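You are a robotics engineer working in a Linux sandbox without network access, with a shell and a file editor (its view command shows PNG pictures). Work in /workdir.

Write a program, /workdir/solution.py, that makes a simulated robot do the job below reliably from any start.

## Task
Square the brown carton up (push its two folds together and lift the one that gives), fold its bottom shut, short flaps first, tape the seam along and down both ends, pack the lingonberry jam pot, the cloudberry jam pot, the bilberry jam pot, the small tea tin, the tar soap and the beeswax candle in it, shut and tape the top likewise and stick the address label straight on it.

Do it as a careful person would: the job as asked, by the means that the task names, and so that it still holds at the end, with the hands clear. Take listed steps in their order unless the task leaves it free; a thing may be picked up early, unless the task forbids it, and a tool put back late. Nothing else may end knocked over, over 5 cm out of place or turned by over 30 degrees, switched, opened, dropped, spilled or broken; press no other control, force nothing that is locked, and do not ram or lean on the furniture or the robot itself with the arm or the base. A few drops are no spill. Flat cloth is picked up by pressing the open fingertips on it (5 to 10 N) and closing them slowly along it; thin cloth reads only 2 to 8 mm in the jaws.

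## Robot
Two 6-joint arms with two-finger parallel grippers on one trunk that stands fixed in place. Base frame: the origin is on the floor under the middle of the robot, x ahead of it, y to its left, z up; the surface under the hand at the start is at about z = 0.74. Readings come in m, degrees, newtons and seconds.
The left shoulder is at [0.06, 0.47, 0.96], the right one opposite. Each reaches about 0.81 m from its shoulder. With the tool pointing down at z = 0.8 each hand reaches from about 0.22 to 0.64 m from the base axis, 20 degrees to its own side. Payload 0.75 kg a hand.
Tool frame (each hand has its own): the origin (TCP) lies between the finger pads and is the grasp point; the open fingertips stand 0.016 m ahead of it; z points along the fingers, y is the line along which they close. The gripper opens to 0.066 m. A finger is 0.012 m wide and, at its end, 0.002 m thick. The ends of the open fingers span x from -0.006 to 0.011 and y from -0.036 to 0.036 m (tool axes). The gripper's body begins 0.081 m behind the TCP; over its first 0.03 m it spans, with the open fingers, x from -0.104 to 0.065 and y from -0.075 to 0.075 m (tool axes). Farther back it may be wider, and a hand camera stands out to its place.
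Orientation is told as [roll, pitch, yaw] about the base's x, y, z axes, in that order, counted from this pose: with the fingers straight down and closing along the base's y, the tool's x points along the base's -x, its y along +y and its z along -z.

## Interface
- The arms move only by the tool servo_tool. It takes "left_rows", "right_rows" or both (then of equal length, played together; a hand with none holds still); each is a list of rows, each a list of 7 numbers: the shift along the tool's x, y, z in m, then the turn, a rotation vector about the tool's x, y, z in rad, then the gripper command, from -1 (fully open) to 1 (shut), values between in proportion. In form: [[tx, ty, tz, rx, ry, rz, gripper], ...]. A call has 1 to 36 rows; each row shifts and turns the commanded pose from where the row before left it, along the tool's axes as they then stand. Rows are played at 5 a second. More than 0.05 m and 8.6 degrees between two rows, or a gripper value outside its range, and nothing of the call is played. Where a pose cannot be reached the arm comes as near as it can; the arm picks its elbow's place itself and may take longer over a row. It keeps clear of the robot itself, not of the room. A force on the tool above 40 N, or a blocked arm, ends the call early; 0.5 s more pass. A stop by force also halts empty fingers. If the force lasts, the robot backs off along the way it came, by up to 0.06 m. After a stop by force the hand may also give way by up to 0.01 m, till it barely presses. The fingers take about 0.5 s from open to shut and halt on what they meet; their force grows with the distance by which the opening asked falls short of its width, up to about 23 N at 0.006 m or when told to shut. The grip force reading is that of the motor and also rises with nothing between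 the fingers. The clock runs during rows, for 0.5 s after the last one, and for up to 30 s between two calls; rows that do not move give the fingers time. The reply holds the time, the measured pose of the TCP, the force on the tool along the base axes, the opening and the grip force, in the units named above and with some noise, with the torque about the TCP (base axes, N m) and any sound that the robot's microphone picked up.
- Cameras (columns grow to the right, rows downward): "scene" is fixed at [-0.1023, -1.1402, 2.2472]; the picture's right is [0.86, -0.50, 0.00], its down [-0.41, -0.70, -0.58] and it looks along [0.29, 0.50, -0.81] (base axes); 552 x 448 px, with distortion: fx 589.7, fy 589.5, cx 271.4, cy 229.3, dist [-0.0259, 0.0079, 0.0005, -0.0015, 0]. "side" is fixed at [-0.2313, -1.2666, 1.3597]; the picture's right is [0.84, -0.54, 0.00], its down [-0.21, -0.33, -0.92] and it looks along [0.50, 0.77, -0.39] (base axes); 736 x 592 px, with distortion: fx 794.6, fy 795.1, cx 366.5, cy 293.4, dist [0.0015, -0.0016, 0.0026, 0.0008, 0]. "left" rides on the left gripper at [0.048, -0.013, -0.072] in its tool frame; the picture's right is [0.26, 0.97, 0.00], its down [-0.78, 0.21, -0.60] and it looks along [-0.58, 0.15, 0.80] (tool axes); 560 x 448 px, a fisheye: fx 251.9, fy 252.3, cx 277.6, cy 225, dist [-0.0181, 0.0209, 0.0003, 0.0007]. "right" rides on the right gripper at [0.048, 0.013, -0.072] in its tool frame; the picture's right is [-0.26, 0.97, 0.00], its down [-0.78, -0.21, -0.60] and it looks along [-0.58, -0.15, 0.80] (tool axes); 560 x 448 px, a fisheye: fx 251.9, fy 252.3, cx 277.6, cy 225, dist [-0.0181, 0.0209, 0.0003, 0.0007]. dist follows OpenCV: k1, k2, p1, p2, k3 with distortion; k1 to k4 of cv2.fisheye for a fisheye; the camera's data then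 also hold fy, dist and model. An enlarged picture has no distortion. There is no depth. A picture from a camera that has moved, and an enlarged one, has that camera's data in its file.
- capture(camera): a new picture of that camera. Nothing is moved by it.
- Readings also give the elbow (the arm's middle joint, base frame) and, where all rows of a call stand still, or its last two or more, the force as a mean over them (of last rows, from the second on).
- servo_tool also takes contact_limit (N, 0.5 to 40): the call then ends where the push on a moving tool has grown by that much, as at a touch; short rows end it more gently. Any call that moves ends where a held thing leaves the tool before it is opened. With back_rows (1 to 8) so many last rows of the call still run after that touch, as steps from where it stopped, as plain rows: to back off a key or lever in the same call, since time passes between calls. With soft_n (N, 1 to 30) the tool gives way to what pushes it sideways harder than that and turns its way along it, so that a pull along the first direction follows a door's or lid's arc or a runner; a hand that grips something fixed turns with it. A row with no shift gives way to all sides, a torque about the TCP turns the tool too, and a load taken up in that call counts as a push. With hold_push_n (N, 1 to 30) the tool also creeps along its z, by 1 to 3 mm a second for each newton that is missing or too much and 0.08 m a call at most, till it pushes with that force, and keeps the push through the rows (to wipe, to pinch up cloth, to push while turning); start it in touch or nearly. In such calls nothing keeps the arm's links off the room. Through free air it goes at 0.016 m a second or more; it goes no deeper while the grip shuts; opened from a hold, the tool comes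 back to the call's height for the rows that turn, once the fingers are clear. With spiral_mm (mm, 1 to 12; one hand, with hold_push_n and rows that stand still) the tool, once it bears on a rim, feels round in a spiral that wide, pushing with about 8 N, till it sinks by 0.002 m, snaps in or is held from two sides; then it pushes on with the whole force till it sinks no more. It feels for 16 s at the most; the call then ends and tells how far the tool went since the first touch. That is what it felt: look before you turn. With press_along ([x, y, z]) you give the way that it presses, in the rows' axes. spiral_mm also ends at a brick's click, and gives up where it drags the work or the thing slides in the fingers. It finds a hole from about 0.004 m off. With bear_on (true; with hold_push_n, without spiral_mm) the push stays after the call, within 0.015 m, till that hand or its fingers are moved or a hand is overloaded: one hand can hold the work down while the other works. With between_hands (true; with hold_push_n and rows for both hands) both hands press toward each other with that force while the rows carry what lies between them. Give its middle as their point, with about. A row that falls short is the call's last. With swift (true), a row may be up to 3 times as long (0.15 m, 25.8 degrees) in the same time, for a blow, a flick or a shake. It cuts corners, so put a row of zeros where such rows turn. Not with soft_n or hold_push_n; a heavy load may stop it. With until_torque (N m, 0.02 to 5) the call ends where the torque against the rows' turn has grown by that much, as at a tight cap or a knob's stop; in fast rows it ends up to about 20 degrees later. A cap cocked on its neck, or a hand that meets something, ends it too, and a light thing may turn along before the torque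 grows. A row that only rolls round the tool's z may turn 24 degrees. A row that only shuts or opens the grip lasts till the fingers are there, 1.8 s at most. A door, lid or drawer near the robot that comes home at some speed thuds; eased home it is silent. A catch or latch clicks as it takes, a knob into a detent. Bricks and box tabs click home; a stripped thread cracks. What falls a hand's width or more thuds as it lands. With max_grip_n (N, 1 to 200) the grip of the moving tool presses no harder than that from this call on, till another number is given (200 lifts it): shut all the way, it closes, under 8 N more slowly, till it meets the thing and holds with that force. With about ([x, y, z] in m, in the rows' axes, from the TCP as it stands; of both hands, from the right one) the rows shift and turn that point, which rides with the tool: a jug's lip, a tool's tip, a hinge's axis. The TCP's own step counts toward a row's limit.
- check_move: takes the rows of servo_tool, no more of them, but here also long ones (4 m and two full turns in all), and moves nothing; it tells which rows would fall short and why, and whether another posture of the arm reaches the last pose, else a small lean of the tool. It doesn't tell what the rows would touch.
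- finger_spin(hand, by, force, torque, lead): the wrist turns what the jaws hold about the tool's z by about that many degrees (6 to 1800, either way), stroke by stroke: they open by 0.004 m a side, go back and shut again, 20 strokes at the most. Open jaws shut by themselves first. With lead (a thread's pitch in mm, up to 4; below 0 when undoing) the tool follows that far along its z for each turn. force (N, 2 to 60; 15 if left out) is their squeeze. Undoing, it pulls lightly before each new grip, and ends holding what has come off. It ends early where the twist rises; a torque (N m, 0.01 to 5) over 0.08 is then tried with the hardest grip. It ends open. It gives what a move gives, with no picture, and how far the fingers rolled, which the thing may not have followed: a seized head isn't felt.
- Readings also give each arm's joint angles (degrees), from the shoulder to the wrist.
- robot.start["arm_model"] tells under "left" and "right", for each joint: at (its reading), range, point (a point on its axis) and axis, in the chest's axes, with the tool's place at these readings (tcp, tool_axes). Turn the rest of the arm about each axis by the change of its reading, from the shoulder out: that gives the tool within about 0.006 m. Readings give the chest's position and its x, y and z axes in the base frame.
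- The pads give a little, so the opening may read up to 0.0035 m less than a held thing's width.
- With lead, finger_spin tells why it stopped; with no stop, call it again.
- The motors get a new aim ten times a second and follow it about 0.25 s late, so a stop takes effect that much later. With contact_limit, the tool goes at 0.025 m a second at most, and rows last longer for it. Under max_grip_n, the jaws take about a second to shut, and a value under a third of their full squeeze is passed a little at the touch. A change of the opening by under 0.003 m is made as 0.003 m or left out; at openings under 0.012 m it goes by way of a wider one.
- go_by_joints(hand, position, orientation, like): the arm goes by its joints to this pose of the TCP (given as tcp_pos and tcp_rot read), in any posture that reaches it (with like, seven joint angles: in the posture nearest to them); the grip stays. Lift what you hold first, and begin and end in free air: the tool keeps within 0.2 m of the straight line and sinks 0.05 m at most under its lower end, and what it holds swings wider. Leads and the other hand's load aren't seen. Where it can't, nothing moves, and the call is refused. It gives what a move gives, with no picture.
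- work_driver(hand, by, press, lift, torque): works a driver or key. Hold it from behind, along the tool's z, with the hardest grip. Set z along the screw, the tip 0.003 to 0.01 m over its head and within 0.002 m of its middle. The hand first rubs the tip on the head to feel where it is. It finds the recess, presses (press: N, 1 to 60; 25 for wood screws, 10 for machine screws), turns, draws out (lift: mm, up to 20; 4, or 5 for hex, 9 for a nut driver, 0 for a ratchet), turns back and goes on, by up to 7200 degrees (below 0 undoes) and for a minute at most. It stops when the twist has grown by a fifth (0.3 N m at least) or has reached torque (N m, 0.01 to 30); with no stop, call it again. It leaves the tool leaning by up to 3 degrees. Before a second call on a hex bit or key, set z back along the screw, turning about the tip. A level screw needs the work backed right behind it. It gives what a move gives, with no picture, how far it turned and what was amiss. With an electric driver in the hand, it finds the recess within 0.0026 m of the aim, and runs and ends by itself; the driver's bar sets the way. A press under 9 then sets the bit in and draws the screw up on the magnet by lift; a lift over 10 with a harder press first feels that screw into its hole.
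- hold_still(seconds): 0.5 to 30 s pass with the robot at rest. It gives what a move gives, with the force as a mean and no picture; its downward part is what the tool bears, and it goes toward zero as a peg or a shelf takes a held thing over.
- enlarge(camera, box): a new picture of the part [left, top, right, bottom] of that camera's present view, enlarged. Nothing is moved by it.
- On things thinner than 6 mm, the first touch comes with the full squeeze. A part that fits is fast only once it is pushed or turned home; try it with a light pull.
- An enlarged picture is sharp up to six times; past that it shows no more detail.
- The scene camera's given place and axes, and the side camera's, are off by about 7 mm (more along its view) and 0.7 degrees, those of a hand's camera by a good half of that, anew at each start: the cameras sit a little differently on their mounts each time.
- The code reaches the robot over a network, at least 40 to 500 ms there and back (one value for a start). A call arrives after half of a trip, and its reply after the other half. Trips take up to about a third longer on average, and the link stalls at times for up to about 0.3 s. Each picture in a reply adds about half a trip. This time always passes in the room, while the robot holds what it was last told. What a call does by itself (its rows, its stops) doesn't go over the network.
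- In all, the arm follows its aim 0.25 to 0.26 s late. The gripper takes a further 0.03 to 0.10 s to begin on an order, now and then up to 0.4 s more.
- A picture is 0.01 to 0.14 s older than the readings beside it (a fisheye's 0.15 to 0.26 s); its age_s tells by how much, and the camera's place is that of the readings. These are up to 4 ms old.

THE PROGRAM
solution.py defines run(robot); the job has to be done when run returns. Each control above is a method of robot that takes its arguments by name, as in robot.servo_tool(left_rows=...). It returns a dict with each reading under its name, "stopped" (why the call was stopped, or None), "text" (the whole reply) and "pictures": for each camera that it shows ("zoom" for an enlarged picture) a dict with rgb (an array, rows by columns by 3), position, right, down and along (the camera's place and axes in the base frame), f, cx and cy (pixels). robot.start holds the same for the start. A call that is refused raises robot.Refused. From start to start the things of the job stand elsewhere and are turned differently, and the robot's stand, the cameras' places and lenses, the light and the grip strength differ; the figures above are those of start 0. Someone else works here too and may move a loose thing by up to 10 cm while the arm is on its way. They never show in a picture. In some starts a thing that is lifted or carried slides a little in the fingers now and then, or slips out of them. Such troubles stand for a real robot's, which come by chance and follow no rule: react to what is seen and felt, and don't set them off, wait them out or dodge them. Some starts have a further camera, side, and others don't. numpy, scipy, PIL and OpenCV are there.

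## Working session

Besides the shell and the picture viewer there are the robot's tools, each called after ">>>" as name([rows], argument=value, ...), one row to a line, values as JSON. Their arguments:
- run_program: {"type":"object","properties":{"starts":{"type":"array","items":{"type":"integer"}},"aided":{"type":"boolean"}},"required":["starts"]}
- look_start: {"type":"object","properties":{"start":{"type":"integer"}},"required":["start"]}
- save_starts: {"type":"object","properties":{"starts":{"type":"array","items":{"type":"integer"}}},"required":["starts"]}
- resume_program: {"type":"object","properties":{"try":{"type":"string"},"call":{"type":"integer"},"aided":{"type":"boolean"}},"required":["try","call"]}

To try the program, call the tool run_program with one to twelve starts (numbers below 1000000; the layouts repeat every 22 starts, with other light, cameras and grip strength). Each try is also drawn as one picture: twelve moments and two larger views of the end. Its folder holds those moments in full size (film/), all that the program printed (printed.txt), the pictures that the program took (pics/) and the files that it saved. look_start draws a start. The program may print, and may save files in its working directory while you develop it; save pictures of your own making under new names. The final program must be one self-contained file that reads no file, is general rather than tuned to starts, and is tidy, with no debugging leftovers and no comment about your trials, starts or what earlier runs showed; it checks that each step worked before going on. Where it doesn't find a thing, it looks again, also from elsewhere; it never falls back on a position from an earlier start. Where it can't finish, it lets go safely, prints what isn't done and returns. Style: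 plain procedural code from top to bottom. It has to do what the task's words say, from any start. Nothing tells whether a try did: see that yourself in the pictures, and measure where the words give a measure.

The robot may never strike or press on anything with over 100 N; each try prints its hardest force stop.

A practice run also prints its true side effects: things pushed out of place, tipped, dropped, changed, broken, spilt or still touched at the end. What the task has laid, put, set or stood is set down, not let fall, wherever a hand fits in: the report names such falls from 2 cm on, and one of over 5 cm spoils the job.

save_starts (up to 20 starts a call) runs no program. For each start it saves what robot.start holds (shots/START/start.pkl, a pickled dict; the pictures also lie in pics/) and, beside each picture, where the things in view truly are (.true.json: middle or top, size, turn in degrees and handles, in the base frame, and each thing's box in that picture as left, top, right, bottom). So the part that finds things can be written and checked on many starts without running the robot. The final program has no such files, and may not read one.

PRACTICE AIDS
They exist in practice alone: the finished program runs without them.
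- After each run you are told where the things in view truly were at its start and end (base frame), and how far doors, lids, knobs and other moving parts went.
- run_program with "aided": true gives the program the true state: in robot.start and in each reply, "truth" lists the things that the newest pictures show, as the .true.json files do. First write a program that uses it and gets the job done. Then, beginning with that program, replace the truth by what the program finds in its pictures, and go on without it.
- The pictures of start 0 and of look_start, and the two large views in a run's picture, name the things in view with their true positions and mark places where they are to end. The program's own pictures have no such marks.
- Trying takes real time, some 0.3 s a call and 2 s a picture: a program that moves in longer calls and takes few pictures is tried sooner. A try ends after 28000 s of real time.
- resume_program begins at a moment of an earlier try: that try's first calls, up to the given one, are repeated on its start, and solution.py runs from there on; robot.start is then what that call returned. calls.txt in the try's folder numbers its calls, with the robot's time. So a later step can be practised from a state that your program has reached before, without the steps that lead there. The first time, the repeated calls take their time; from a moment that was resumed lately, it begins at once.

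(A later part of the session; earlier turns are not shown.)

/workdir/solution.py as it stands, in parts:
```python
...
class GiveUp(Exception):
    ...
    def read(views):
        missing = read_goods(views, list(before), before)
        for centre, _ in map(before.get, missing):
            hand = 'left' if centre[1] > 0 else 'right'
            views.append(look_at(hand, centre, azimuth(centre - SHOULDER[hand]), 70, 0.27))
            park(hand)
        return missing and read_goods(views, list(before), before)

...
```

```bash
cd /workdir; sed 's/array//g; s/  */ /g' runs/134_start171/log.txt | cut -c1-260 | grep -v look_at | head -60
```

```text
==== exp13 292 t587 21:59:49
 fallen gun {'gun': (([ 0.517, -0.697, 115.34 ]), 0.3, -17), 'upset gun': (([ 0.536, -0.687, 120.551]), 0.37, -20), 'gun on its back': (([ 0.502, -0.665, 122.696]), 0.65, 12), 'gun on its belly': (([ 0.524, -0.699, 122.118]), 0.49, -5)}
[299] t677 T tip_gun_over:2013 r p [ 0.548 -0.74 0.943] e [-3 1 -9] [0 1 0] b [0 0 0] F [-15 8 -3] gap 66 j [-29 43 46 0 88 29]
[300] t678 tip_gun_over:2014 r p [ 0.55 -0.739 0.828] e [-1 1 -4] [0 0 0] b [0 0 0] F [ 1 -1 4] gap 66 j [-29 48 60 0 68 29]
[301] t680 tip_gun_over:2016 r p [ 0.549 -0.74 0.77 ] e [-2 1 -2] [0 0 0] b [ 1 -1 4] F [ 2 -1 4] gap 66 j [-29 52 62 0 61 30]
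[302] t682 tip_gun_over:2017 r p [ 0.547 -0.74 0.767] e [-3 1 -5] [0 0 0] b [ 1 -1 4] F [ 0 -1 3] gap 34 j [-29 52 63 0 60 30]
[303] t686 tip_gun_over:2018 r p [ 0.522 -0.758 0.787] e [-3 -1 -5] [-1 0 1] b [ 1 -1 4] F [-1 1 2] gap 34 j [-47 46 84 62 51 -27]
[304] t688 tip_gun_over:2019 r p [ 0.522 -0.757 0.786] e [-3 0 -6] [0 0 0] b [ 1 -1 4] F [-3 4 2] gap 55 j [-47 47 84 62 51 -26]
[305] t690 lift_off:1447 r p [ 0.523 -0.758 0.921] e [ -2 -1 -20] [ 1 2 -1] b [ 1 -1 4] F [ 0 -1 -5] gap 55 j [-47 33 79 52 63 -7]
 SHOT after (176, 155.0, [0.458, -0.695, 0.767], ([ 6., -102., 125.]), ([ 91., -125., 90.])) 0.0547 0.1
[307] t691 travel:306 r p [ 0.523 -0.758 0.923] e [ -2 -1 -19] [1 1 0] b [ 1 -1 4] F [ 0 2 -5] gap 66 j [-47 33 79 52 63 -7]
 fallen gun {'gun': (([ 0.436, -0.726, 154.837]), 0.44, -14), 'upset gun': (([ 0.458, -0.695, 154.031]), 0.82, 38), 'gun on its back': (([ 0.458, -0.708, 150.235]), 0.42, -25), 'gun on its belly': (([ 0.457, -0.708, 150.826]), 0.47, -4)}
[314] t714 T turn_gun_over:1981 r p [ 0.542 -0.754 0.915] e [-2 1 -9] [0 1 0] b [0 0 0] F [-17 9 -3] gap 66 j [-31 49 40 3 92 -5]
 upset gun [ 0.459 -0.695 154.846] 0.72
 ERR still_there upset gun +1,+0,-0.2 cpu 0
[316] t716 turn_gun_over:1985 r p [ 0.55 -0.757 0.809] e [-2 0 -5] [0 1 0] b [0 0 0] F [ 2 -1 3] gap 50 j [-31 56 48 3 77 -5]
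[317] t718 turn_gun_over:1987 r p [ 0.55 -0.757 0.761] e [-2 1 -3] [0 0 0] b [1 0 4] F [-2 1 3] gap 50 j [-31 59 50 3 70 -6]
[318] t720 turn_gun_over:1988 r p [ 0.55 -0.757 0.76 ] e [-2 1 -4] [0 0 1] b [1 0 4] F [-1 0 3] gap 22 j [-31 59 50 3 70 -6]
[320] t734 turn_gun_over:1990 r p [ 0.368 -0.643 0.777] e [-3 1 7] [ 0 -1 0] b [1 0 4] F [-10 5 22] gap 22 j [-32 20 123 8 31 -29]
[321] t736 turn_gun_over:1991 r p [ 0.366 -0.64 0.77 ] e [-5 4 0] [0 0 0] b [1 0 4] F [-4 2 4] gap 66 j [-32 22 123 7 31 -28]
[322] t738 lift_off:1447 r p [ 0.369 -0.641 0.909] e [ -2 3 -11] [1 1 0] b [1 0 4] F [ 1 -1 -7] gap 66 j [-31 4 115 5 58 -26]
 fallen gun {'gun': (([ 0.477, -0.635, -5.9 ]), 0.88, 59), 'upset gun': (([ 0.511, -0.594, -73.427]), 0.5, 6), 'gun on its back': (([ 0.477, -0.645, -1.059]), 0.41, -7), 'gun on its belly': (([ 0.309, -0.634, 173.291]), 0.4, -8)}
 SHOT found None 0.066 0.1
[330] t762 T take_gun:2054 r p [ 0.421 -0.645 0.919] e [-1 1 -2] [0 0 1] b [0 0 0] F [1 0 4] gap 66 j [-28 11 104 5 61 157]
 gun [ 0.477 -0.634 -5.512] 0.75
 ERR still_there gun -0,+3,-0.5 cpu 0
[332] t764 take_gun:2058 r p [ 0.421 -0.645 0.809] e [ 0 1 -2] [0 0 0] b [0 0 0] F [ 2 -1 3] gap 66 j [-28 22 111 6 42 156]
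[333] t766 take_gun:2060 r p [ 0.42 -0.645 0.761] e [-2 1 0] [0 0 0] b [ 0 -1 2] F [ 1 -1 4] gap 66 j [-28 29 112 6 34 155]
[334] t768 take_gun:2061 r p [ 0.419 -0.645 0.761] e [-2 0 0] [0 0 0] b [ 0 -1 2] F [0 1 5] gap 22 j [-28 29 112 6 34 156]
[335] t771 take_gun:2062 r p [ 0.413 -0.642 0.843] e [ -9 4 -18] [1 2 0] b [ 0 -1 2] F [ 1 0 -9] gap 22 j [-28 18 110 5 50 157]
[336] t774 take_gun:2063 r p [ 0.419 -0.646 0.984] e [ -3 0 -17] [1 2 0] b [ 0 -1 2] F [ 0 0 -10] gap 22 j [-28 8 94 4 75 158]
[338] t785 swing_gun:2088 r p [ 0.405 -0.362 1.183] e [ 6 -5 -14] [-1 3 -1] b [ 0 -1 2] F [ 2 0 -8] gap 22 j [-10 -7 89 54 93 -91]
 handle 0.3017070265978563
[341] t796 swing_gun:2088 r p [ 0.426 -0.649 0.977] e [-2 1 -4] [0 1 0] b [ 0 -1 2] F [0 0 0] gap 22 j [-30 3 103 9 60 154]
[342] t799 put_gun_back:2103 r p [ 0.428 -0.651 0.84 ] e [ 0 0 -1] [0 0 0] b [ 0 -1 2] F [ 1 -1 3] gap 22 j [-30 16 116 13 35 149]
[343] t802 put_gun_back:2105 r p [ 0.426 -0.65 0.769] e [-1 1 -2] [0 0 0] b [0 0 2] F [-1 0 2] gap 22 j [-30 26 118 18 23 144]
[344] t804 put_gun_back:2106 r p [ 0.426 -0.649 0.768] e [-1 1 -3] [0 0 0] b [0 0 2] F [-2 0 2] gap 66 j [-30 26 118 17 23 144]
[345] t806 lift_off:1447 r p [ 0.423 -0.648 0.91 ] e [ -4 3 -11] [1 1 0] b [0 0 2] F [ 0 0 -6] gap 66 j [-30 8 111 10 49 153]
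 gun [ 0.485 -0.639 -7.323] 0.79
 ERR still_there gun -0,+3,-0.3 cpu 0
==== end 346 t806 22:02:27
```

```bash
cd /workdir && python3 dev/mk.py final && cp solution.py final_135.py && rm -rf src_135 && cp -r src src_135 && (python3 -m pyflakes solution.py 2>&1 | head); wc -l solution.py; grep -nE "\blog\(|peek|DEV|truth|open\(|pickle" solution.py | head; python3 - <<'E'
import ast,builtins,re
src=open('/workdir/solution.py').read(); t=ast.parse(src)
defs=[n.name for n in t.body if isinstance(n,ast.FunctionDef)]
print('unused',[d for d in defs if len(re.findall(r'\b'+d+r'\b',src))<2], 'dups',[d for d in set(defs) if defs.count(d)>1])
import importlib.util
sp=importlib.util.spec_from_file_location('s','/workdir/solution.py'); m=importlib.util.module_from_spec(sp); sp.loader.exec_module(m)
import dis,types
def names(c):
    for i in dis.get_instructions(c):
        if i.opname=='LOAD_GLOBAL': yield i.argval
    for k in c.co_consts:
        if isinstance(k,types.CodeType): yield from names(k)
print('undefined',{n for n in names(compile(src,'s','exec')) if not hasattr(m,n) and not hasattr(builtins,n)})
print(max(map(len,src.splitlines())))
E
ls runs/132_start165 runs/132_start165/film | tr '\n' ' '; ls runs/132_start165/pics | tail -6 | tr '\n' ' '
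```

```text
python3.13: No module named pyflakes
2602 solution.py
329:COLOURS = {  # ranges of log(red / green), log(green / blue) and log brightness
380:    return np.log(cv2.GaussianBlur(view['rgb'].astype(np.float32), (0, 0), 0.9) + 10)
1575:def pop_open(height):
1667:        pop_open(height)
unused ['run'] dups []
undefined set()
155
runs/132_start165: calls.txt film film.png pics printed.txt solution.py  runs/132_start165/film: 00_0s.png 01_74s.png 02_108s.png 03_176s.png 04_243s.png 05_384s.png 06_531s.png 07_772s.png 08_905s.png 09_1118s.png 10_1307s.png 11_1576s.png 845_left.json 845_left.png 849_left.json 849_left.png 876_right.json 876_right.png 
```

>>> run_program(starts=[176,177,178,179,180,181,182,183,184,185,186])

```text
start 176: the program ran to its end; ended at 1227 s after 656 calls; force stops 1, the hardest at 40 N; side effects: parcel candle on the floor; picture: runs/135_start176/film.png
truly, at the start (base frame, m): brown carton middle [0.508, -0.404, 0.742], turned -84.0 degrees; lingonberry jam pot middle [0.489, -0.036, 0.771], turned 61.0 degrees; brown carton inside top [0.466, -0.408, 0.818], turned -84.0 degrees; cloudberry jam pot middle [0.441, 0.078, 0.771], turned 95.0 degrees; bilberry jam pot middle [0.554, -0.177, 0.771], turned 4.0 degrees; small tea tin middle [0.429, -0.203, 0.774], turned 118.0 degrees; tar soap middle [0.326, 0.109, 0.753], turned 143.0 degrees; beeswax candle middle [0.387, -0.046, 0.769], turned 60.0 degrees; address label middle [0.599, -0.046, 0.815], turned -94.0 degrees; brown carton left bottom flap middle [0.423, -0.382, 0.748], turned to 0.0 degrees (shut 90.0, open 0.0); brown carton front bottom flap middle [0.422, -0.413, 0.742], turned to 0.0 degrees (shut 90.0, open 0.0); brown carton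 left wall middle [0.505, -0.374, 0.748], turned to 2.0 degrees (shut 90.0, open 0.0); brown carton back bottom flap middle [0.437, -0.562, 0.751], turned to 0.0 degrees (shut 90.0, open 0.0); brown carton left top flap middle [0.587, -0.366, 0.748], turned to 0.0 degrees (shut 90.0, open 0.0); brown carton front top flap middle [0.594, -0.395, 0.742], turned to 0.0 degrees (shut 90.0, open 0.0); brown carton right bottom flap middle [0.444, -0.591, 0.744], turned to -0.0 degrees (shut 90.0, open 0.0)
truly, at the end (base frame, m): brown carton middle [0.377, -0.173, 0.79], turned -1.0 degrees; lingonberry jam pot middle [0.444, -0.286, 0.779], turned 10.0 degrees; brown carton inside top [0.375, -0.249, 0.748], turned -1.0 degrees; cloudberry jam pot middle [0.308, -0.285, 0.779], turned -44.0 degrees; bilberry jam pot middle [0.447, -0.222, 0.779], turned -147.0 degrees; small tea tin middle [0.298, -0.215, 0.781], turned 68.0 degrees; tar soap middle [0.376, -0.213, 0.757], turned 88.0 degrees; beeswax candle middle [0.325, -0.598, 0.021], turned 87.0 degrees; address label middle [0.599, -0.046, 0.815], turned -94.0 degrees; brown carton back top flap middle [0.379, -0.326, 0.876], turned to -0.5 degrees (shut 90.0, open 0.0); brown carton left top flap middle [0.271, -0.247, 0.872], turned to 0.3 degrees (shut 90.0, open 0.0); brown carton back wall middle [0.379, -0.326, 0.79], turned to 92.6 degrees (shut 90.0, open 0.0); brown carton right top flap middle [0.485, -0.252, 0.872], turned to -0.1 degrees (shut 90.0, open 0.0); brown carton front top flap middle [0.377, -0.173, 0.876], turned to 0.3 degrees (shut 90.0, open 0.0); brown carton left wall middle [0.271, -0.247, 0.79], turned to 87.4 degrees (shut 90.0, open 0.0); brown carton back bottom flap middle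 [0.38, -0.288, 0.742], turned to 90.1 degrees (shut 90.0, open 0.0)
truly, parts that move: brown carton left bottom flap turns from 90 (shut) to 0 (open) degrees: 0 at the start, 0 to 106.3 on the way, 89.8 at the end; brown carton front bottom flap turns from 90 (shut) to 0 (open) degrees: 0 at the start, -1.5 to 90.3 on the way, 90.1 at the end; brown carton left wall turns from 90 (shut) to 0 (open) degrees: 2 at the start, 2 to 100.5 on the way, 87.4 at the end; brown carton back bottom flap turns from 90 (shut) to 0 (open) degrees: 0 at the start, -6.1 to 90.3 on the way, 90.1 at the end; brown carton left top flap turns from 90 (shut) to 0 (open) degrees: 0 at the start, 0 to 0.4 on the way, 0.3 at the end; brown carton front top flap turns from 90 (shut) to 0 (open) degrees: 0 at the start, -2.3 to 1.1 on the way, 0.3 at the end; brown carton right bottom flap turns from 90 (shut) to 0 (open) degrees: -0 at the start, -0 to 110.7 on the way, 89.8 at the end; brown carton back wall turns from 90 (shut) to 0 (open) degrees: 178 at the start, 45 to 178 on the way, 92.6 at the end
Stopped: not found: beeswax candle. Not done: packing it, folding its top shut, taping its top, labelling it.

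start 177: the program ran to its end; ended at 1347 s after 666 calls; force stops 0; side effects: none; picture: runs/135_start177/film.png
truly, at the start (base frame, m): brown carton middle [0.45, -0.275, 0.742], turned -90.0 degrees; lingonberry jam pot middle [0.496, -0.118, 0.771], turned -60.0 degrees; brown carton inside top [0.408, -0.275, 0.818], turned -90.0 degrees; cloudberry jam pot middle [0.36, 0.163, 0.771], turned -85.0 degrees; bilberry jam pot middle [0.488, 0.052, 0.771], turned -6.0 degrees; small tea tin middle [0.408, -0.104, 0.774], turned 112.0 degrees; tar soap middle [0.363, 0.079, 0.753], turned 65.0 degrees; beeswax candle middle [0.442, -0.015, 0.769], turned 81.0 degrees; address label middle [0.605, -0.02, 0.815], turned -90.0 degrees; brown carton back bottom flap middle [0.364, -0.425, 0.751], turned to 0.0 degrees (shut 90.0, open 0.0); brown carton back wall middle [0.45, -0.425, 0.751], turned to 178.0 degrees (shut 90.0, open 0.0); brown carton right bottom flap middle [0.368, -0.455, 0.744], turned to -0.0 degrees (shut 90.0, open 0.0); brown carton front bottom flap middle [0.364, -0.275, 0.742], turned to 0.0 degrees (shut 90.0, open 0.0); brown carton right wall middle [0.45, -0.455, 0.744], turned to 2.0 degrees (shut 90.0, open 0.0); brown carton left bottom flap middle [0.368, -0.245, 0.748], turned to 0.0 degrees (shut 90.0, open 0.0); brown carton left wall middle [0.45, -0.245, 0.748], turned to 2.0 degrees (shut 90.0, open 0.0)
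truly, at the end (base frame, m): brown carton middle [0.379, -0.026, 0.79], turned -5.0 degrees; lingonberry jam pot middle [0.442, -0.145, 0.779], turned -127.0 degrees; brown carton inside top [0.372, -0.103, 0.748], turned -5.0 degrees; cloudberry jam pot middle [0.298, -0.13, 0.779], turned 164.0 degrees; bilberry jam pot middle [0.444, -0.075, 0.779], turned 125.0 degrees; small tea tin middle [0.301, -0.057, 0.781], turned -108.0 degrees; tar soap middle [0.374, -0.068, 0.756], turned -94.0 degrees; beeswax candle middle [0.371, -0.138, 0.772], turned -52.0 degrees; address label middle [0.605, -0.02, 0.815], turned -90.0 degrees; brown carton back top flap middle [0.375, -0.15, 0.861], turned to 52.9 degrees (shut 90.0, open 0.0); red tape gun middle [0.476, -0.689, 0.769], turned 10.0 degrees; brown carton back wall middle [0.373, -0.18, 0.79], turned to 92.6 degrees (shut 90.0, open 0.0); brown carton front top flap middle [0.376, -0.057, 0.861], turned to 52.9 degrees (shut 90.0, open 0.0); brown carton right top flap middle [0.444, -0.11, 0.835], turned to 88.8 degrees (shut 90.0, open 0.0); brown carton left top flap middle [0.307, -0.096, 0.835], turned to 88.8 degrees (shut 90.0, open 0.0)
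truly, parts that move: brown carton back bottom flap turns from 90 (shut) to 0 (open) degrees: 0 at the start, -8.4 to 90.3 on the way, 90 at the end; brown carton back wall turns from 90 (shut) to 0 (open) degrees: 178 at the start, 45 to 178 on the way, 92.6 at the end; brown carton right bottom flap turns from 90 (shut) to 0 (open) degrees: -0 at the start, -0 to 110.2 on the way, 89.7 at the end; brown carton front bottom flap turns from 90 (shut) to 0 (open) degrees: 0 at the start, -0.2 to 90.3 on the way, 90 at the end; brown carton right wall turns from 90 (shut) to 0 (open) degrees: 2 at the start, 2 to 135 on the way, 87.4 at the end; brown carton left bottom flap turns from 90 (shut) to 0 (open) degrees: 0 at the start, 0 to 105.6 on the way, 89.7 at the end; brown carton left wall turns from 90 (shut) to 0 (open) degrees: 2 at the start, 2 to 100.7 on the way, 87.4 at the end; brown carton back top flap turns from 90 (shut) to 0 (open) degrees: 0 at the start, -9.3 to 90.3 on the way, 52.9 at the end
Stopped: the tape gun could not be taken. Not done: taping its top, labelling it.

start 178: the program ran to its end; ended at 1573 s after 856 calls; force stops 0; side effects: none; picture: runs/135_start178/film.png
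truly, at the start (base frame, m): brown carton middle [0.341, -0.328, 0.742], turned -5.0 degrees; lingonberry jam pot middle [0.535, -0.13, 0.771], turned -99.0 degrees; brown carton inside top [0.337, -0.37, 0.818], turned -5.0 degrees; cloudberry jam pot middle [0.344, -0.113, 0.771], turned -146.0 degrees; bilberry jam pot middle [0.382, -0.026, 0.771], turned -110.0 degrees; small tea tin middle [0.3, 0.042, 0.774], turned 50.0 degrees; tar soap middle [0.398, 0.157, 0.753], turned 53.0 degrees; beeswax candle middle [0.415, 0.076, 0.769], turned -7.0 degrees; address label middle [0.51, -0.022, 0.815], turned -89.0 degrees; label feeder middle [0.536, -0.021, 0.777], turned -89.0 degrees; brown carton left top flap middle [0.317, -0.243, 0.748], turned to 0.0 degrees (shut 90.0, open 0.0); brown carton front top flap middle [0.348, -0.242, 0.742], turned to 0.0 degrees (shut 90.0, open 0.0); brown carton left wall middle [0.311, -0.325, 0.748], turned to 2.0 degrees (shut 90.0, open 0.0); brown carton left bottom flap middle [0.304, -0.408, 0.748], turned to 0.0 degrees (shut 90.0, open 0.0); brown carton front bottom flap middle [0.334, -0.414, 0.742], turned to 0.0 degrees (shut 90.0, open 0.0); brown carton back top flap middle [0.497, -0.254, 0.751], turned to 0.0 degrees (shut 90.0, open 0.0)
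truly, at the end (base frame, m): brown carton middle [0.322, -0.191, 0.79], turned 1.0 degrees; lingonberry jam pot middle [0.393, -0.304, 0.779], turned -142.0 degrees; brown carton inside top [0.324, -0.268, 0.748], turned 1.0 degrees; cloudberry jam pot middle [0.259, -0.299, 0.779], turned -94.0 degrees; bilberry jam pot middle [0.395, -0.239, 0.779], turned 83.0 degrees; small tea tin middle [0.25, -0.239, 0.781], turned 141.0 degrees; tar soap middle [0.324, -0.236, 0.756], turned 90.0 degrees; beeswax candle middle [0.326, -0.311, 0.772], turned -116.0 degrees; address label middle [0.34, -0.265, 0.84], turned -90.0 degrees; brown carton back top flap middle [0.331, -0.307, 0.838], turned to 90.3 degrees (shut 90.0, open 0.0); brown carton back wall middle [0.332, -0.345, 0.79], turned to 92.5 degrees (shut 90.0, open 0.0); brown carton right top flap middle [0.396, -0.268, 0.834], turned to 90.0 degrees (shut 90.0, open 0.0); brown carton left top flap middle [0.258, -0.268, 0.834], turned to 90.0 degrees (shut 90.0, open 0.0); brown carton front top flap middle [0.323, -0.23, 0.838], turned to 90.3 degrees (shut 90.0, open 0.0); red tape gun middle [0.417, -0.618, 0.769], turned 7.0 degrees; brown carton right wall middle [0.434, -0.266, 0.79], turned to 87.5 degrees (shut 90.0, open 0.0)
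truly, parts that move: brown carton left top flap turns from 90 (shut) to 0 (open) degrees: 0 at the start, 0 to 107.2 on the way, 90 at the end; brown carton front top flap turns from 90 (shut) to 0 (open) degrees: 0 at the start, -7.4 to 90.3 on the way, 90.3 at the end; brown carton left wall turns from 90 (shut) to 0 (open) degrees: 2 at the start, 2 to 135 on the way, 87.5 at the end; brown carton left bottom flap turns from 90 (shut) to 0 (open) degrees: 0 at the start, 0 to 107.2 on the way, 89.7 at the end; brown carton front bottom flap turns from 90 (shut) to 0 (open) degrees: 0 at the start, -1.5 to 90.3 on the way, 90 at the end; brown carton back top flap turns from 90 (shut) to 0 (open) degrees: 0 at the start, -8.9 to 90.3 on the way, 90.3 at the end; brown carton back bottom flap turns from 90 (shut) to 0 (open) degrees: 0 at the start, -6.6 to 90.3 on the way, 90 at the end; brown carton right bottom flap turns from 90 (shut) to 0 (open) degrees: -0 at the start, -0.3 to 111.2 on the way, 89.7 at the end
The box is packed, taped and labelled.

start 179: the program ran to its end; ended at 1536 s after 835 calls; force stops 1, the hardest at 40 N; side effects: none; picture: runs/135_start179/film.png
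truly, at the start (base frame, m): brown carton middle [0.45, -0.275, 0.742], turned -90.0 degrees; lingonberry jam pot middle [0.488, 0.156, 0.771], turned -55.0 degrees; brown carton inside top [0.408, -0.275, 0.818], turned -90.0 degrees; cloudberry jam pot middle [0.369, -0.004, 0.771], turned 160.0 degrees; bilberry jam pot middle [0.458, -0.093, 0.771], turned 82.0 degrees; small tea tin middle [0.301, -0.117, 0.774], turned 110.0 degrees; tar soap middle [0.607, -0.183, 0.753], turned 93.0 degrees; beeswax candle middle [0.289, 0.017, 0.769], turned -17.0 degrees; address label middle [0.605, -0.02, 0.815], turned -90.0 degrees; brown carton back wall middle [0.45, -0.425, 0.751], turned to 178.0 degrees (shut 90.0, open 0.0); brown carton back bottom flap middle [0.364, -0.425, 0.751], turned to 0.0 degrees (shut 90.0, open 0.0); brown carton right wall middle [0.45, -0.455, 0.744], turned to 2.0 degrees (shut 90.0, open 0.0); brown carton right bottom flap middle [0.368, -0.455, 0.744], turned to -0.0 degrees (shut 90.0, open 0.0); brown carton front bottom flap middle [0.364, -0.275, 0.742], turned to 0.0 degrees (shut 90.0, open 0.0); brown carton left wall middle [0.45, -0.245, 0.748], turned to 2.0 degrees (shut 90.0, open 0.0); brown carton back top flap middle [0.536, -0.425, 0.751], turned to 0.0 degrees (shut 90.0, open 0.0)
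truly, at the end (base frame, m): brown carton middle [0.376, -0.188, 0.79], turned 1.0 degrees; lingonberry jam pot middle [0.448, -0.297, 0.779], turned -172.0 degrees; brown carton inside top [0.378, -0.265, 0.748], turned 1.0 degrees; cloudberry jam pot middle [0.306, -0.298, 0.779], turned 71.0 degrees; bilberry jam pot middle [0.449, -0.231, 0.779], turned -161.0 degrees; small tea tin middle [0.299, -0.229, 0.781], turned -80.0 degrees; tar soap middle [0.377, -0.233, 0.756], turned 90.0 degrees; beeswax candle middle [0.379, -0.296, 0.772], turned -51.0 degrees; address label middle [0.391, -0.26, 0.84], turned -90.0 degrees; brown carton back top flap middle [0.385, -0.304, 0.838], turned to 90.3 degrees (shut 90.0, open 0.0); brown carton back wall middle [0.386, -0.342, 0.79], turned to 92.5 degrees (shut 90.0, open 0.0); brown carton left top flap middle [0.312, -0.265, 0.834], turned to 90.0 degrees (shut 90.0, open 0.0); brown carton right top flap middle [0.45, -0.265, 0.834], turned to 90.0 degrees (shut 90.0, open 0.0); brown carton front top flap middle [0.377, -0.226, 0.838], turned to 90.2 degrees (shut 90.0, open 0.0); brown carton left wall middle [0.274, -0.267, 0.79], turned to 87.5 degrees (shut 90.0, open 0.0); brown carton back bottom flap middle [0.385, -0.304, 0.742], turned to 90.0 degrees (shut 90.0, open 0.0)
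truly, parts that move: brown carton back wall turns from 90 (shut) to 0 (open) degrees: 178 at the start, 45 to 178 on the way, 92.5 at the end; brown carton back bottom flap turns from 90 (shut) to 0 (open) degrees: 0 at the start, -5.7 to 90.3 on the way, 90 at the end; brown carton right wall turns from 90 (shut) to 0 (open) degrees: 2 at the start, 2 to 135 on the way, 87.5 at the end; brown carton right bottom flap turns from 90 (shut) to 0 (open) degrees: -0 at the start, -0 to 109.8 on the way, 89.7 at the end; brown carton front bottom flap turns from 90 (shut) to 0 (open) degrees: 0 at the start, -2.4 to 90.3 on the way, 90 at the end; brown carton left wall turns from 90 (shut) to 0 (open) degrees: 2 at the start, 2 to 100 on the way, 87.5 at the end; brown carton back top flap turns from 90 (shut) to 0 (open) degrees: 0 at the start, -9.8 to 90.3 on the way, 90.3 at the end; brown carton right top flap turns from 90 (shut) to 0 (open) degrees: -0 at the start, -0 to 101.4 on the way, 90 at the end
The box is packed, taped and labelled.

start 180: the program ran to its end; ended at 1616 s after 802 calls; force stops 0; side effects: none; picture: runs/135_start180/film.png
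truly, at the start (base frame, m): brown carton middle [0.429, -0.24, 0.742], turned -86.0 degrees; lingonberry jam pot middle [0.429, 0.048, 0.771], turned 14.0 degrees; brown carton inside top [0.387, -0.243, 0.818], turned -86.0 degrees; cloudberry jam pot middle [0.343, 0.161, 0.771], turned -66.0 degrees; bilberry jam pot middle [0.479, 0.16, 0.771], turned 138.0 degrees; small tea tin middle [0.445, 0.278, 0.774], turned 19.0 degrees; tar soap middle [0.314, 0.086, 0.753], turned -7.0 degrees; beeswax candle middle [0.415, -0.06, 0.769], turned -37.0 degrees; address label middle [0.545, 0.032, 0.815], turned -110.0 degrees; brown carton left bottom flap middle [0.345, -0.215, 0.748], turned to 0.0 degrees (shut 90.0, open 0.0); brown carton left wall middle [0.427, -0.21, 0.748], turned to 2.0 degrees (shut 90.0, open 0.0); brown carton front bottom flap middle [0.343, -0.245, 0.742], turned to 0.0 degrees (shut 90.0, open 0.0); brown carton left top flap middle [0.509, -0.205, 0.748], turned to 0.0 degrees (shut 90.0, open 0.0); brown carton front top flap middle [0.515, -0.234, 0.742], turned to 0.0 degrees (shut 90.0, open 0.0); label feeder middle [0.57, 0.023, 0.777], turned -110.0 degrees; brown carton back bottom flap middle [0.353, -0.395, 0.751], turned to 0.0 degrees (shut 90.0, open 0.0)
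truly, at the end (base frame, m): brown carton middle [0.357, -0.039, 0.79], turned -5.0 degrees; lingonberry jam pot middle [0.418, -0.152, 0.779], turned 55.0 degrees; brown carton inside top [0.351, -0.115, 0.748], turned -5.0 degrees; cloudberry jam pot middle [0.279, -0.144, 0.779], turned 94.0 degrees; bilberry jam pot middle [0.422, -0.092, 0.779], turned -170.0 degrees; small tea tin middle [0.277, -0.077, 0.781], turned 107.0 degrees; tar soap middle [0.355, -0.082, 0.756], turned 85.0 degrees; beeswax candle middle [0.352, -0.153, 0.772], turned -123.0 degrees; address label middle [0.372, -0.112, 0.84], turned -95.0 degrees; red tape gun middle [0.483, -0.602, 0.769], turned 7.0 degrees; brown carton back top flap middle [0.354, -0.154, 0.838], turned to 90.3 degrees (shut 90.0, open 0.0); brown carton back wall middle [0.351, -0.192, 0.79], turned to 92.5 degrees (shut 90.0, open 0.0); brown carton right top flap middle [0.422, -0.123, 0.834], turned to 90.0 degrees (shut 90.0, open 0.0); brown carton left top flap middle [0.286, -0.108, 0.834], turned to 90.0 degrees (shut 90.0, open 0.0); brown carton back bottom flap middle [0.354, -0.154, 0.742], turned to 90.0 degrees (shut 90.0, open 0.0); brown carton right wall middle [0.46, -0.125, 0.79], turned to 87.5 degrees (shut 90.0, open 0.0)
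truly, parts that move: brown carton left bottom flap turns from 90 (shut) to 0 (open) degrees: 0 at the start, 0 to 106.4 on the way, 89.7 at the end; brown carton left wall turns from 90 (shut) to 0 (open) degrees: 2 at the start, 2 to 100.7 on the way, 87.5 at the end; brown carton front bottom flap turns from 90 (shut) to 0 (open) degrees: 0 at the start, -0.6 to 90.3 on the way, 90 at the end; brown carton left top flap turns from 90 (shut) to 0 (open) degrees: 0 at the start, 0 to 108.1 on the way, 90 at the end; brown carton front top flap turns from 90 (shut) to 0 (open) degrees: 0 at the start, -7.3 to 90.3 on the way, 90.3 at the end; brown carton back bottom flap turns from 90 (shut) to 0 (open) degrees: 0 at the start, -5.8 to 90.3 on the way, 90 at the end; brown carton right bottom flap turns from 90 (shut) to 0 (open) degrees: -0 at the start, -0.1 to 109.7 on the way, 89.7 at the end; brown carton back wall turns from 90 (shut) to 0 (open) degrees: 178 at the start, 45 to 178 on the way, 92.5 at the end
The box is packed, taped and labelled.

start 181: the program ran to its end; ended at 2200 s after 1035 calls; force stops 1, the hardest at 40 N; side effects: none; picture: runs/135_start181/film.png
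truly, at the start (base frame, m): brown carton middle [0.456, -0.353, 0.742], turned -82.0 degrees; lingonberry jam pot middle [0.462, -0.161, 0.771], turned -124.0 degrees; brown carton inside top [0.414, -0.359, 0.818], turned -82.0 degrees; cloudberry jam pot middle [0.561, -0.165, 0.771], turned -90.0 degrees; bilberry jam pot middle [0.244, -0.092, 0.771], turned -14.0 degrees; small tea tin middle [0.365, -0.082, 0.774], turned -53.0 degrees; tar soap middle [0.44, -0.055, 0.753], turned 93.0 degrees; beeswax candle middle [0.272, -0.015, 0.769], turned -156.0 degrees; address label middle [0.544, -0.024, 0.815], turned -70.0 degrees; brown carton front bottom flap middle [0.37, -0.364, 0.742], turned to 0.0 degrees (shut 90.0, open 0.0); brown carton left bottom flap middle [0.37, -0.334, 0.748], turned to 0.0 degrees (shut 90.0, open 0.0); brown carton back bottom flap middle [0.39, -0.513, 0.751], turned to 0.0 degrees (shut 90.0, open 0.0); brown carton right bottom flap middle [0.398, -0.542, 0.744], turned to -0.0 degrees (shut 90.0, open 0.0); brown carton left wall middle [0.452, -0.323, 0.748], turned to 2.0 degrees (shut 90.0, open 0.0); brown carton back wall middle [0.476, -0.502, 0.751], turned to 178.0 degrees (shut 90.0, open 0.0); brown carton right wall middle [0.48, -0.532, 0.744], turned to 2.0 degrees (shut 90.0, open 0.0)
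truly, at the end (base frame, m): brown carton middle [0.352, -0.185, 0.79], turned 1.0 degrees; lingonberry jam pot middle [0.419, -0.295, 0.779], turned -150.0 degrees; brown carton inside top [0.353, -0.262, 0.748], turned 1.0 degrees; cloudberry jam pot middle [0.29, -0.294, 0.779], turned 42.0 degrees; bilberry jam pot middle [0.42, -0.225, 0.771], turned -3.0 degrees; small tea tin middle [0.277, -0.226, 0.781], turned 46.0 degrees; tar soap middle [0.354, -0.226, 0.756], turned -89.0 degrees; beeswax candle middle [0.352, -0.292, 0.772], turned 27.0 degrees; address label middle [0.366, -0.26, 0.84], turned -90.0 degrees; brown carton back top flap middle [0.36, -0.3, 0.838], turned to 90.3 degrees (shut 90.0, open 0.0); brown carton back wall middle [0.361, -0.338, 0.79], turned to 92.4 degrees (shut 90.0, open 0.0); brown carton right top flap middle [0.425, -0.262, 0.834], turned to 89.9 degrees (shut 90.0, open 0.0); brown carton left top flap middle [0.288, -0.262, 0.834], turned to 89.9 degrees (shut 90.0, open 0.0); brown carton front top flap middle [0.353, -0.223, 0.838], turned to 90.2 degrees (shut 90.0, open 0.0); brown carton left wall middle [0.25, -0.264, 0.79], turned to 87.6 degrees (shut 90.0, open 0.0); brown carton right wall middle [0.463, -0.26, 0.79], turned to 87.6 degrees (shut 90.0, open 0.0)
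truly, parts that move: brown carton front bottom flap turns from 90 (shut) to 0 (open) degrees: 0 at the start, -2.8 to 90.3 on the way, 90 at the end; brown carton left bottom flap turns from 90 (shut) to 0 (open) degrees: 0 at the start, 0 to 108.5 on the way, 89.7 at the end; brown carton back bottom flap turns from 90 (shut) to 0 (open) degrees: 0 at the start, -5.8 to 90.3 on the way, 90 at the end; brown carton right bottom flap turns from 90 (shut) to 0 (open) degrees: -0 at the start, -0 to 109.1 on the way, 89.7 at the end; brown carton left wall turns from 90 (shut) to 0 (open) degrees: 2 at the start, 2 to 97.5 on the way, 87.6 at the end; brown carton back wall turns from 90 (shut) to 0 (open) degrees: 178 at the start, 46.4 to 178 on the way, 92.4 at the end; brown carton right wall turns from 90 (shut) to 0 (open) degrees: 2 at the start, 2 to 133.6 on the way, 87.6 at the end; brown carton right top flap turns from 90 (shut) to 0 (open) degrees: -0 at the start, -0.8 to 103.4 on the way, 89.9 at the end
The box is packed, taped and labelled.

start 182: the program ran to its end; ended at 1472 s after 744 calls; force stops 0; side effects: none; picture: runs/135_start182/film.png
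truly, at the start (base frame, m): brown carton middle [0.454, -0.194, 0.742], turned -81.0 degrees; lingonberry jam pot middle [0.519, 0.018, 0.771], turned 106.0 degrees; brown carton inside top [0.412, -0.201, 0.818], turned -81.0 degrees; cloudberry jam pot middle [0.662, 0.246, 0.771], turned 95.0 degrees; bilberry jam pot middle [0.448, 0.33, 0.771], turned 3.0 degrees; small tea tin middle [0.493, 0.252, 0.774], turned -31.0 degrees; tar soap middle [0.501, 0.158, 0.753], turned 157.0 degrees; beeswax candle middle [0.32, 0.101, 0.769], turned 174.0 degrees; address label middle [0.601, 0.139, 0.815], turned -101.0 degrees; brown carton left bottom flap middle [0.367, -0.178, 0.748], turned to 0.0 degrees (shut 90.0, open 0.0); brown carton front bottom flap middle [0.368, -0.208, 0.742], turned to 0.0 degrees (shut 90.0, open 0.0); brown carton left wall middle [0.449, -0.165, 0.748], turned to 2.0 degrees (shut 90.0, open 0.0); brown carton left top flap middle [0.53, -0.152, 0.748], turned to 0.0 degrees (shut 90.0, open 0.0); brown carton back bottom flap middle [0.392, -0.356, 0.751], turned to 0.0 degrees (shut 90.0, open 0.0); brown carton front top flap middle [0.539, -0.181, 0.742], turned to 0.0 degrees (shut 90.0, open 0.0); brown carton back wall middle [0.477, -0.343, 0.751], turned to 178.0 degrees (shut 90.0, open 0.0)
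truly, at the end (base frame, m): brown carton middle [0.403, -0.015, 0.79], turned -5.0 degrees; lingonberry jam pot middle [0.46, -0.129, 0.779], turned 72.0 degrees; brown carton inside top [0.396, -0.092, 0.748], turned -5.0 degrees; cloudberry jam pot middle [0.321, -0.117, 0.779], turned -89.0 degrees; bilberry jam pot middle [0.467, -0.064, 0.779], turned 10.0 degrees; small tea tin middle [0.322, -0.048, 0.781], turned 7.0 degrees; tar soap middle [0.398, -0.06, 0.756], turned 85.0 degrees; beeswax candle middle [0.394, -0.123, 0.772], turned 168.0 degrees; address label middle [0.415, -0.093, 0.84], turned -95.0 degrees; red tape gun middle [0.511, -0.52, 0.769], turned 12.0 degrees; brown carton back wall middle [0.395, -0.169, 0.79], turned to 92.5 degrees (shut 90.0, open 0.0); brown carton back top flap middle [0.399, -0.131, 0.838], turned to 90.3 degrees (shut 90.0, open 0.0); label feeder middle [0.627, 0.134, 0.777], turned -101.0 degrees; brown carton front top flap middle [0.4, -0.053, 0.838], turned to 90.2 degrees (shut 90.0, open 0.0); brown carton right top flap middle [0.468, -0.1, 0.834], turned to 90.0 degrees (shut 90.0, open 0.0); brown carton left top flap middle [0.331, -0.084, 0.834], turned to 90.0 degrees (shut 90.0, open 0.0)
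truly, parts that move: brown carton left bottom flap turns from 90 (shut) to 0 (open) degrees: 0 at the start, 0 to 104.5 on the way, 89.7 at the end; brown carton front bottom flap turns from 90 (shut) to 0 (open) degrees: 0 at the start, -1.9 to 90.3 on the way, 90 at the end; brown carton left wall turns from 90 (shut) to 0 (open) degrees: 2 at the start, 2 to 100 on the way, 87.5 at the end; brown carton left top flap turns from 90 (shut) to 0 (open) degrees: 0 at the start, 0 to 108.5 on the way, 90 at the end; brown carton back bottom flap turns from 90 (shut) to 0 (open) degrees: 0 at the start, -6.3 to 90.3 on the way, 90 at the end; brown carton front top flap turns from 90 (shut) to 0 (open) degrees: 0 at the start, -7.8 to 90.3 on the way, 90.2 at the end; brown carton back wall turns from 90 (shut) to 0 (open) degrees: 178 at the start, 45 to 178 on the way, 92.5 at the end; brown carton right bottom flap turns from 90 (shut) to 0 (open) degrees: -0 at the start, -0 to 109 on the way, 89.7 at the end
The box is packed, taped and labelled.

start 183: the program ran to its end; ended at 1597 s after 816 calls; force stops 0; side effects: none; picture: runs/135_start183/film.png
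truly, at the start (base frame, m): brown carton middle [0.394, -0.416, 0.742], turned -92.0 degrees; lingonberry jam pot middle [0.465, -0.197, 0.771], turned 5.0 degrees; brown carton inside top [0.352, -0.414, 0.818], turned -92.0 degrees; cloudberry jam pot middle [0.6, -0.278, 0.771], turned -68.0 degrees; bilberry jam pot middle [0.453, 0.088, 0.771], turned -16.0 degrees; small tea tin middle [0.267, -0.016, 0.774], turned 75.0 degrees; tar soap middle [0.348, -0.15, 0.753], turned 77.0 degrees; beeswax candle middle [0.365, -0.012, 0.769], turned -91.0 degrees; address label middle [0.582, -0.068, 0.815], turned -108.0 degrees; brown carton left wall middle [0.396, -0.385, 0.748], turned to 2.0 degrees (shut 90.0, open 0.0); brown carton left bottom flap middle [0.313, -0.382, 0.748], turned to 0.0 degrees (shut 90.0, open 0.0); brown carton front bottom flap middle [0.308, -0.412, 0.742], turned to 0.0 degrees (shut 90.0, open 0.0); brown carton left top flap middle [0.478, -0.389, 0.748], turned to 0.0 degrees (shut 90.0, open 0.0); brown carton front top flap middle [0.481, -0.419, 0.742], turned to 0.0 degrees (shut 90.0, open 0.0); brown carton back wall middle [0.388, -0.565, 0.751], turned to 178.0 degrees (shut 90.0, open 0.0); brown carton back bottom flap middle [0.302, -0.562, 0.751], turned to 0.0 degrees (shut 90.0, open 0.0)
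truly, at the end (base frame, m): brown carton middle [0.37, -0.185, 0.79], turned 0.0 degrees; lingonberry jam pot middle [0.436, -0.295, 0.779], turned 10.0 degrees; brown carton inside top [0.37, -0.262, 0.748], turned 0.0 degrees; cloudberry jam pot middle [0.3, -0.3, 0.779], turned -111.0 degrees; bilberry jam pot middle [0.443, -0.23, 0.779], turned 10.0 degrees; small tea tin middle [0.298, -0.227, 0.781], turned 133.0 degrees; tar soap middle [0.371, -0.236, 0.756], turned -91.0 degrees; beeswax candle middle [0.372, -0.303, 0.772], turned 121.0 degrees; address label middle [0.383, -0.261, 0.84], turned -89.0 degrees; brown carton back top flap middle [0.377, -0.3, 0.838], turned to 90.2 degrees (shut 90.0, open 0.0); brown carton back wall middle [0.377, -0.339, 0.79], turned to 92.5 degrees (shut 90.0, open 0.0); brown carton left top flap middle [0.305, -0.261, 0.834], turned to 89.8 degrees (shut 90.0, open 0.0); brown carton right top flap middle [0.442, -0.263, 0.834], turned to 89.8 degrees (shut 90.0, open 0.0); brown carton front top flap middle [0.37, -0.223, 0.838], turned to 89.9 degrees (shut 90.0, open 0.0); brown carton left wall middle [0.267, -0.262, 0.79], turned to 87.5 degrees (shut 90.0, open 0.0); brown carton back bottom flap middle [0.377, -0.3, 0.742], turned to 90.0 degrees (shut 90.0, open 0.0)
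truly, parts that move: brown carton left wall turns from 90 (shut) to 0 (open) degrees: 2 at the start, 2 to 99.4 on the way, 87.5 at the end; brown carton left bottom flap turns from 90 (shut) to 0 (open) degrees: 0 at the start, 0 to 104.5 on the way, 89.7 at the end; brown carton front bottom flap turns from 90 (shut) to 0 (open) degrees: 0 at the start, -0.5 to 90.3 on the way, 90 at the end; brown carton left top flap turns from 90 (shut) to 0 (open) degrees: 0 at the start, 0 to 106.8 on the way, 89.8 at the end; brown carton front top flap turns from 90 (shut) to 0 (open) degrees: 0 at the start, -7.1 to 90.3 on the way, 89.9 at the end; brown carton back wall turns from 90 (shut) to 0 (open) degrees: 178 at the start, 45 to 178 on the way, 92.5 at the end; brown carton back bottom flap turns from 90 (shut) to 0 (open) degrees: 0 at the start, -4.5 to 90.3 on the way, 90 at the end; brown carton right wall turns from 90 (shut) to 0 (open) degrees: 2 at the start, 2 to 135 on the way, 87.5 at the end
The box is packed, taped and labelled.

start 184: the program ran to its end; ended at 1498 s after 789 calls; force stops 1, the hardest at 40 N; side effects: none; picture: runs/135_start184/film.png
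truly, at the start (base frame, m): brown carton middle [0.485, -0.349, 0.742], turned -88.0 degrees; lingonberry jam pot middle [0.513, 0.073, 0.771], turned -123.0 degrees; brown carton inside top [0.443, -0.351, 0.818], turned -88.0 degrees; cloudberry jam pot middle [0.487, -0.115, 0.771], turned 52.0 degrees; bilberry jam pot middle [0.356, 0.177, 0.771], turned 168.0 degrees; small tea tin middle [0.507, -0.029, 0.774], turned -132.0 degrees; tar soap middle [0.381, 0.001, 0.753], turned 27.0 degrees; beeswax candle middle [0.397, -0.099, 0.769], turned -47.0 degrees; address label middle [0.605, -0.02, 0.815], turned -90.0 degrees; brown carton left bottom flap middle [0.401, -0.322, 0.748], turned to 0.0 degrees (shut 90.0, open 0.0); brown carton front bottom flap middle [0.398, -0.353, 0.742], turned to 0.0 degrees (shut 90.0, open 0.0); brown carton left wall middle [0.484, -0.319, 0.748], turned to 2.0 degrees (shut 90.0, open 0.0); label feeder middle [0.631, -0.02, 0.777], turned -90.0 degrees; brown carton left top flap middle [0.566, -0.316, 0.748], turned to 0.0 degrees (shut 90.0, open 0.0); brown carton back bottom flap middle [0.404, -0.502, 0.751], turned to 0.0 degrees (shut 90.0, open 0.0); brown carton front top flap middle [0.571, -0.346, 0.742], turned to 0.0 degrees (shut 90.0, open 0.0)
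truly, at the end (base frame, m): brown carton middle [0.366, -0.188, 0.79], turned 1.0 degrees; lingonberry jam pot middle [0.436, -0.295, 0.779], turned 102.0 degrees; brown carton inside top [0.367, -0.264, 0.748], turned 1.0 degrees; cloudberry jam pot middle [0.299, -0.297, 0.779], turned -64.0 degrees; bilberry jam pot middle [0.434, -0.236, 0.779], turned -28.0 degrees; small tea tin middle [0.292, -0.232, 0.781], turned -146.0 degrees; tar soap middle [0.366, -0.23, 0.756], turned 91.0 degrees; beeswax candle middle [0.37, -0.301, 0.772], turned -107.0 degrees; address label middle [0.372, -0.263, 0.84], turned -90.0 degrees; brown carton back top flap middle [0.374, -0.303, 0.838], turned to 90.3 degrees (shut 90.0, open 0.0); brown carton back wall middle [0.374, -0.341, 0.79], turned to 92.5 degrees (shut 90.0, open 0.0); brown carton left top flap middle [0.301, -0.264, 0.834], turned to 89.9 degrees (shut 90.0, open 0.0); brown carton right top flap middle [0.439, -0.265, 0.834], turned to 89.9 degrees (shut 90.0, open 0.0); brown carton front top flap middle [0.366, -0.226, 0.838], turned to 90.0 degrees (shut 90.0, open 0.0); brown carton left wall middle [0.263, -0.266, 0.79], turned to 87.5 degrees (shut 90.0, open 0.0); brown carton back bottom flap middle [0.374, -0.303, 0.742], turned to 90.0 degrees (shut 90.0, open 0.0)
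truly, parts that move: brown carton left bottom flap turns from 90 (shut) to 0 (open) degrees: 0 at the start, 0 to 104.5 on the way, 89.7 at the end; brown carton front bottom flap turns from 90 (shut) to 0 (open) degrees: 0 at the start, -3.8 to 90.3 on the way, 90 at the end; brown carton left wall turns from 90 (shut) to 0 (open) degrees: 2 at the start, 2 to 97.8 on the way, 87.5 at the end; brown carton left top flap turns from 90 (shut) to 0 (open) degrees: 0 at the start, 0 to 107.4 on the way, 89.9 at the end; brown carton back bottom flap turns from 90 (shut) to 0 (open) degrees: 0 at the start, -5.3 to 90.3 on the way, 90 at the end; brown carton front top flap turns from 90 (shut) to 0 (open) degrees: 0 at the start, -8.1 to 90.3 on the way, 90 at the end; brown carton right bottom flap turns from 90 (shut) to 0 (open) degrees: -0 at the start, -0 to 107.8 on the way, 89.7 at the end; brown carton back wall turns from 90 (shut) to 0 (open) degrees: 178 at the start, 49.1 to 178 on the way, 92.5 at the end
The box is packed, taped and labelled.

start 185: the program ran to its end; ended at 1539 s after 826 calls; force stops 0; side effects: none; picture: runs/135_start185/film.png
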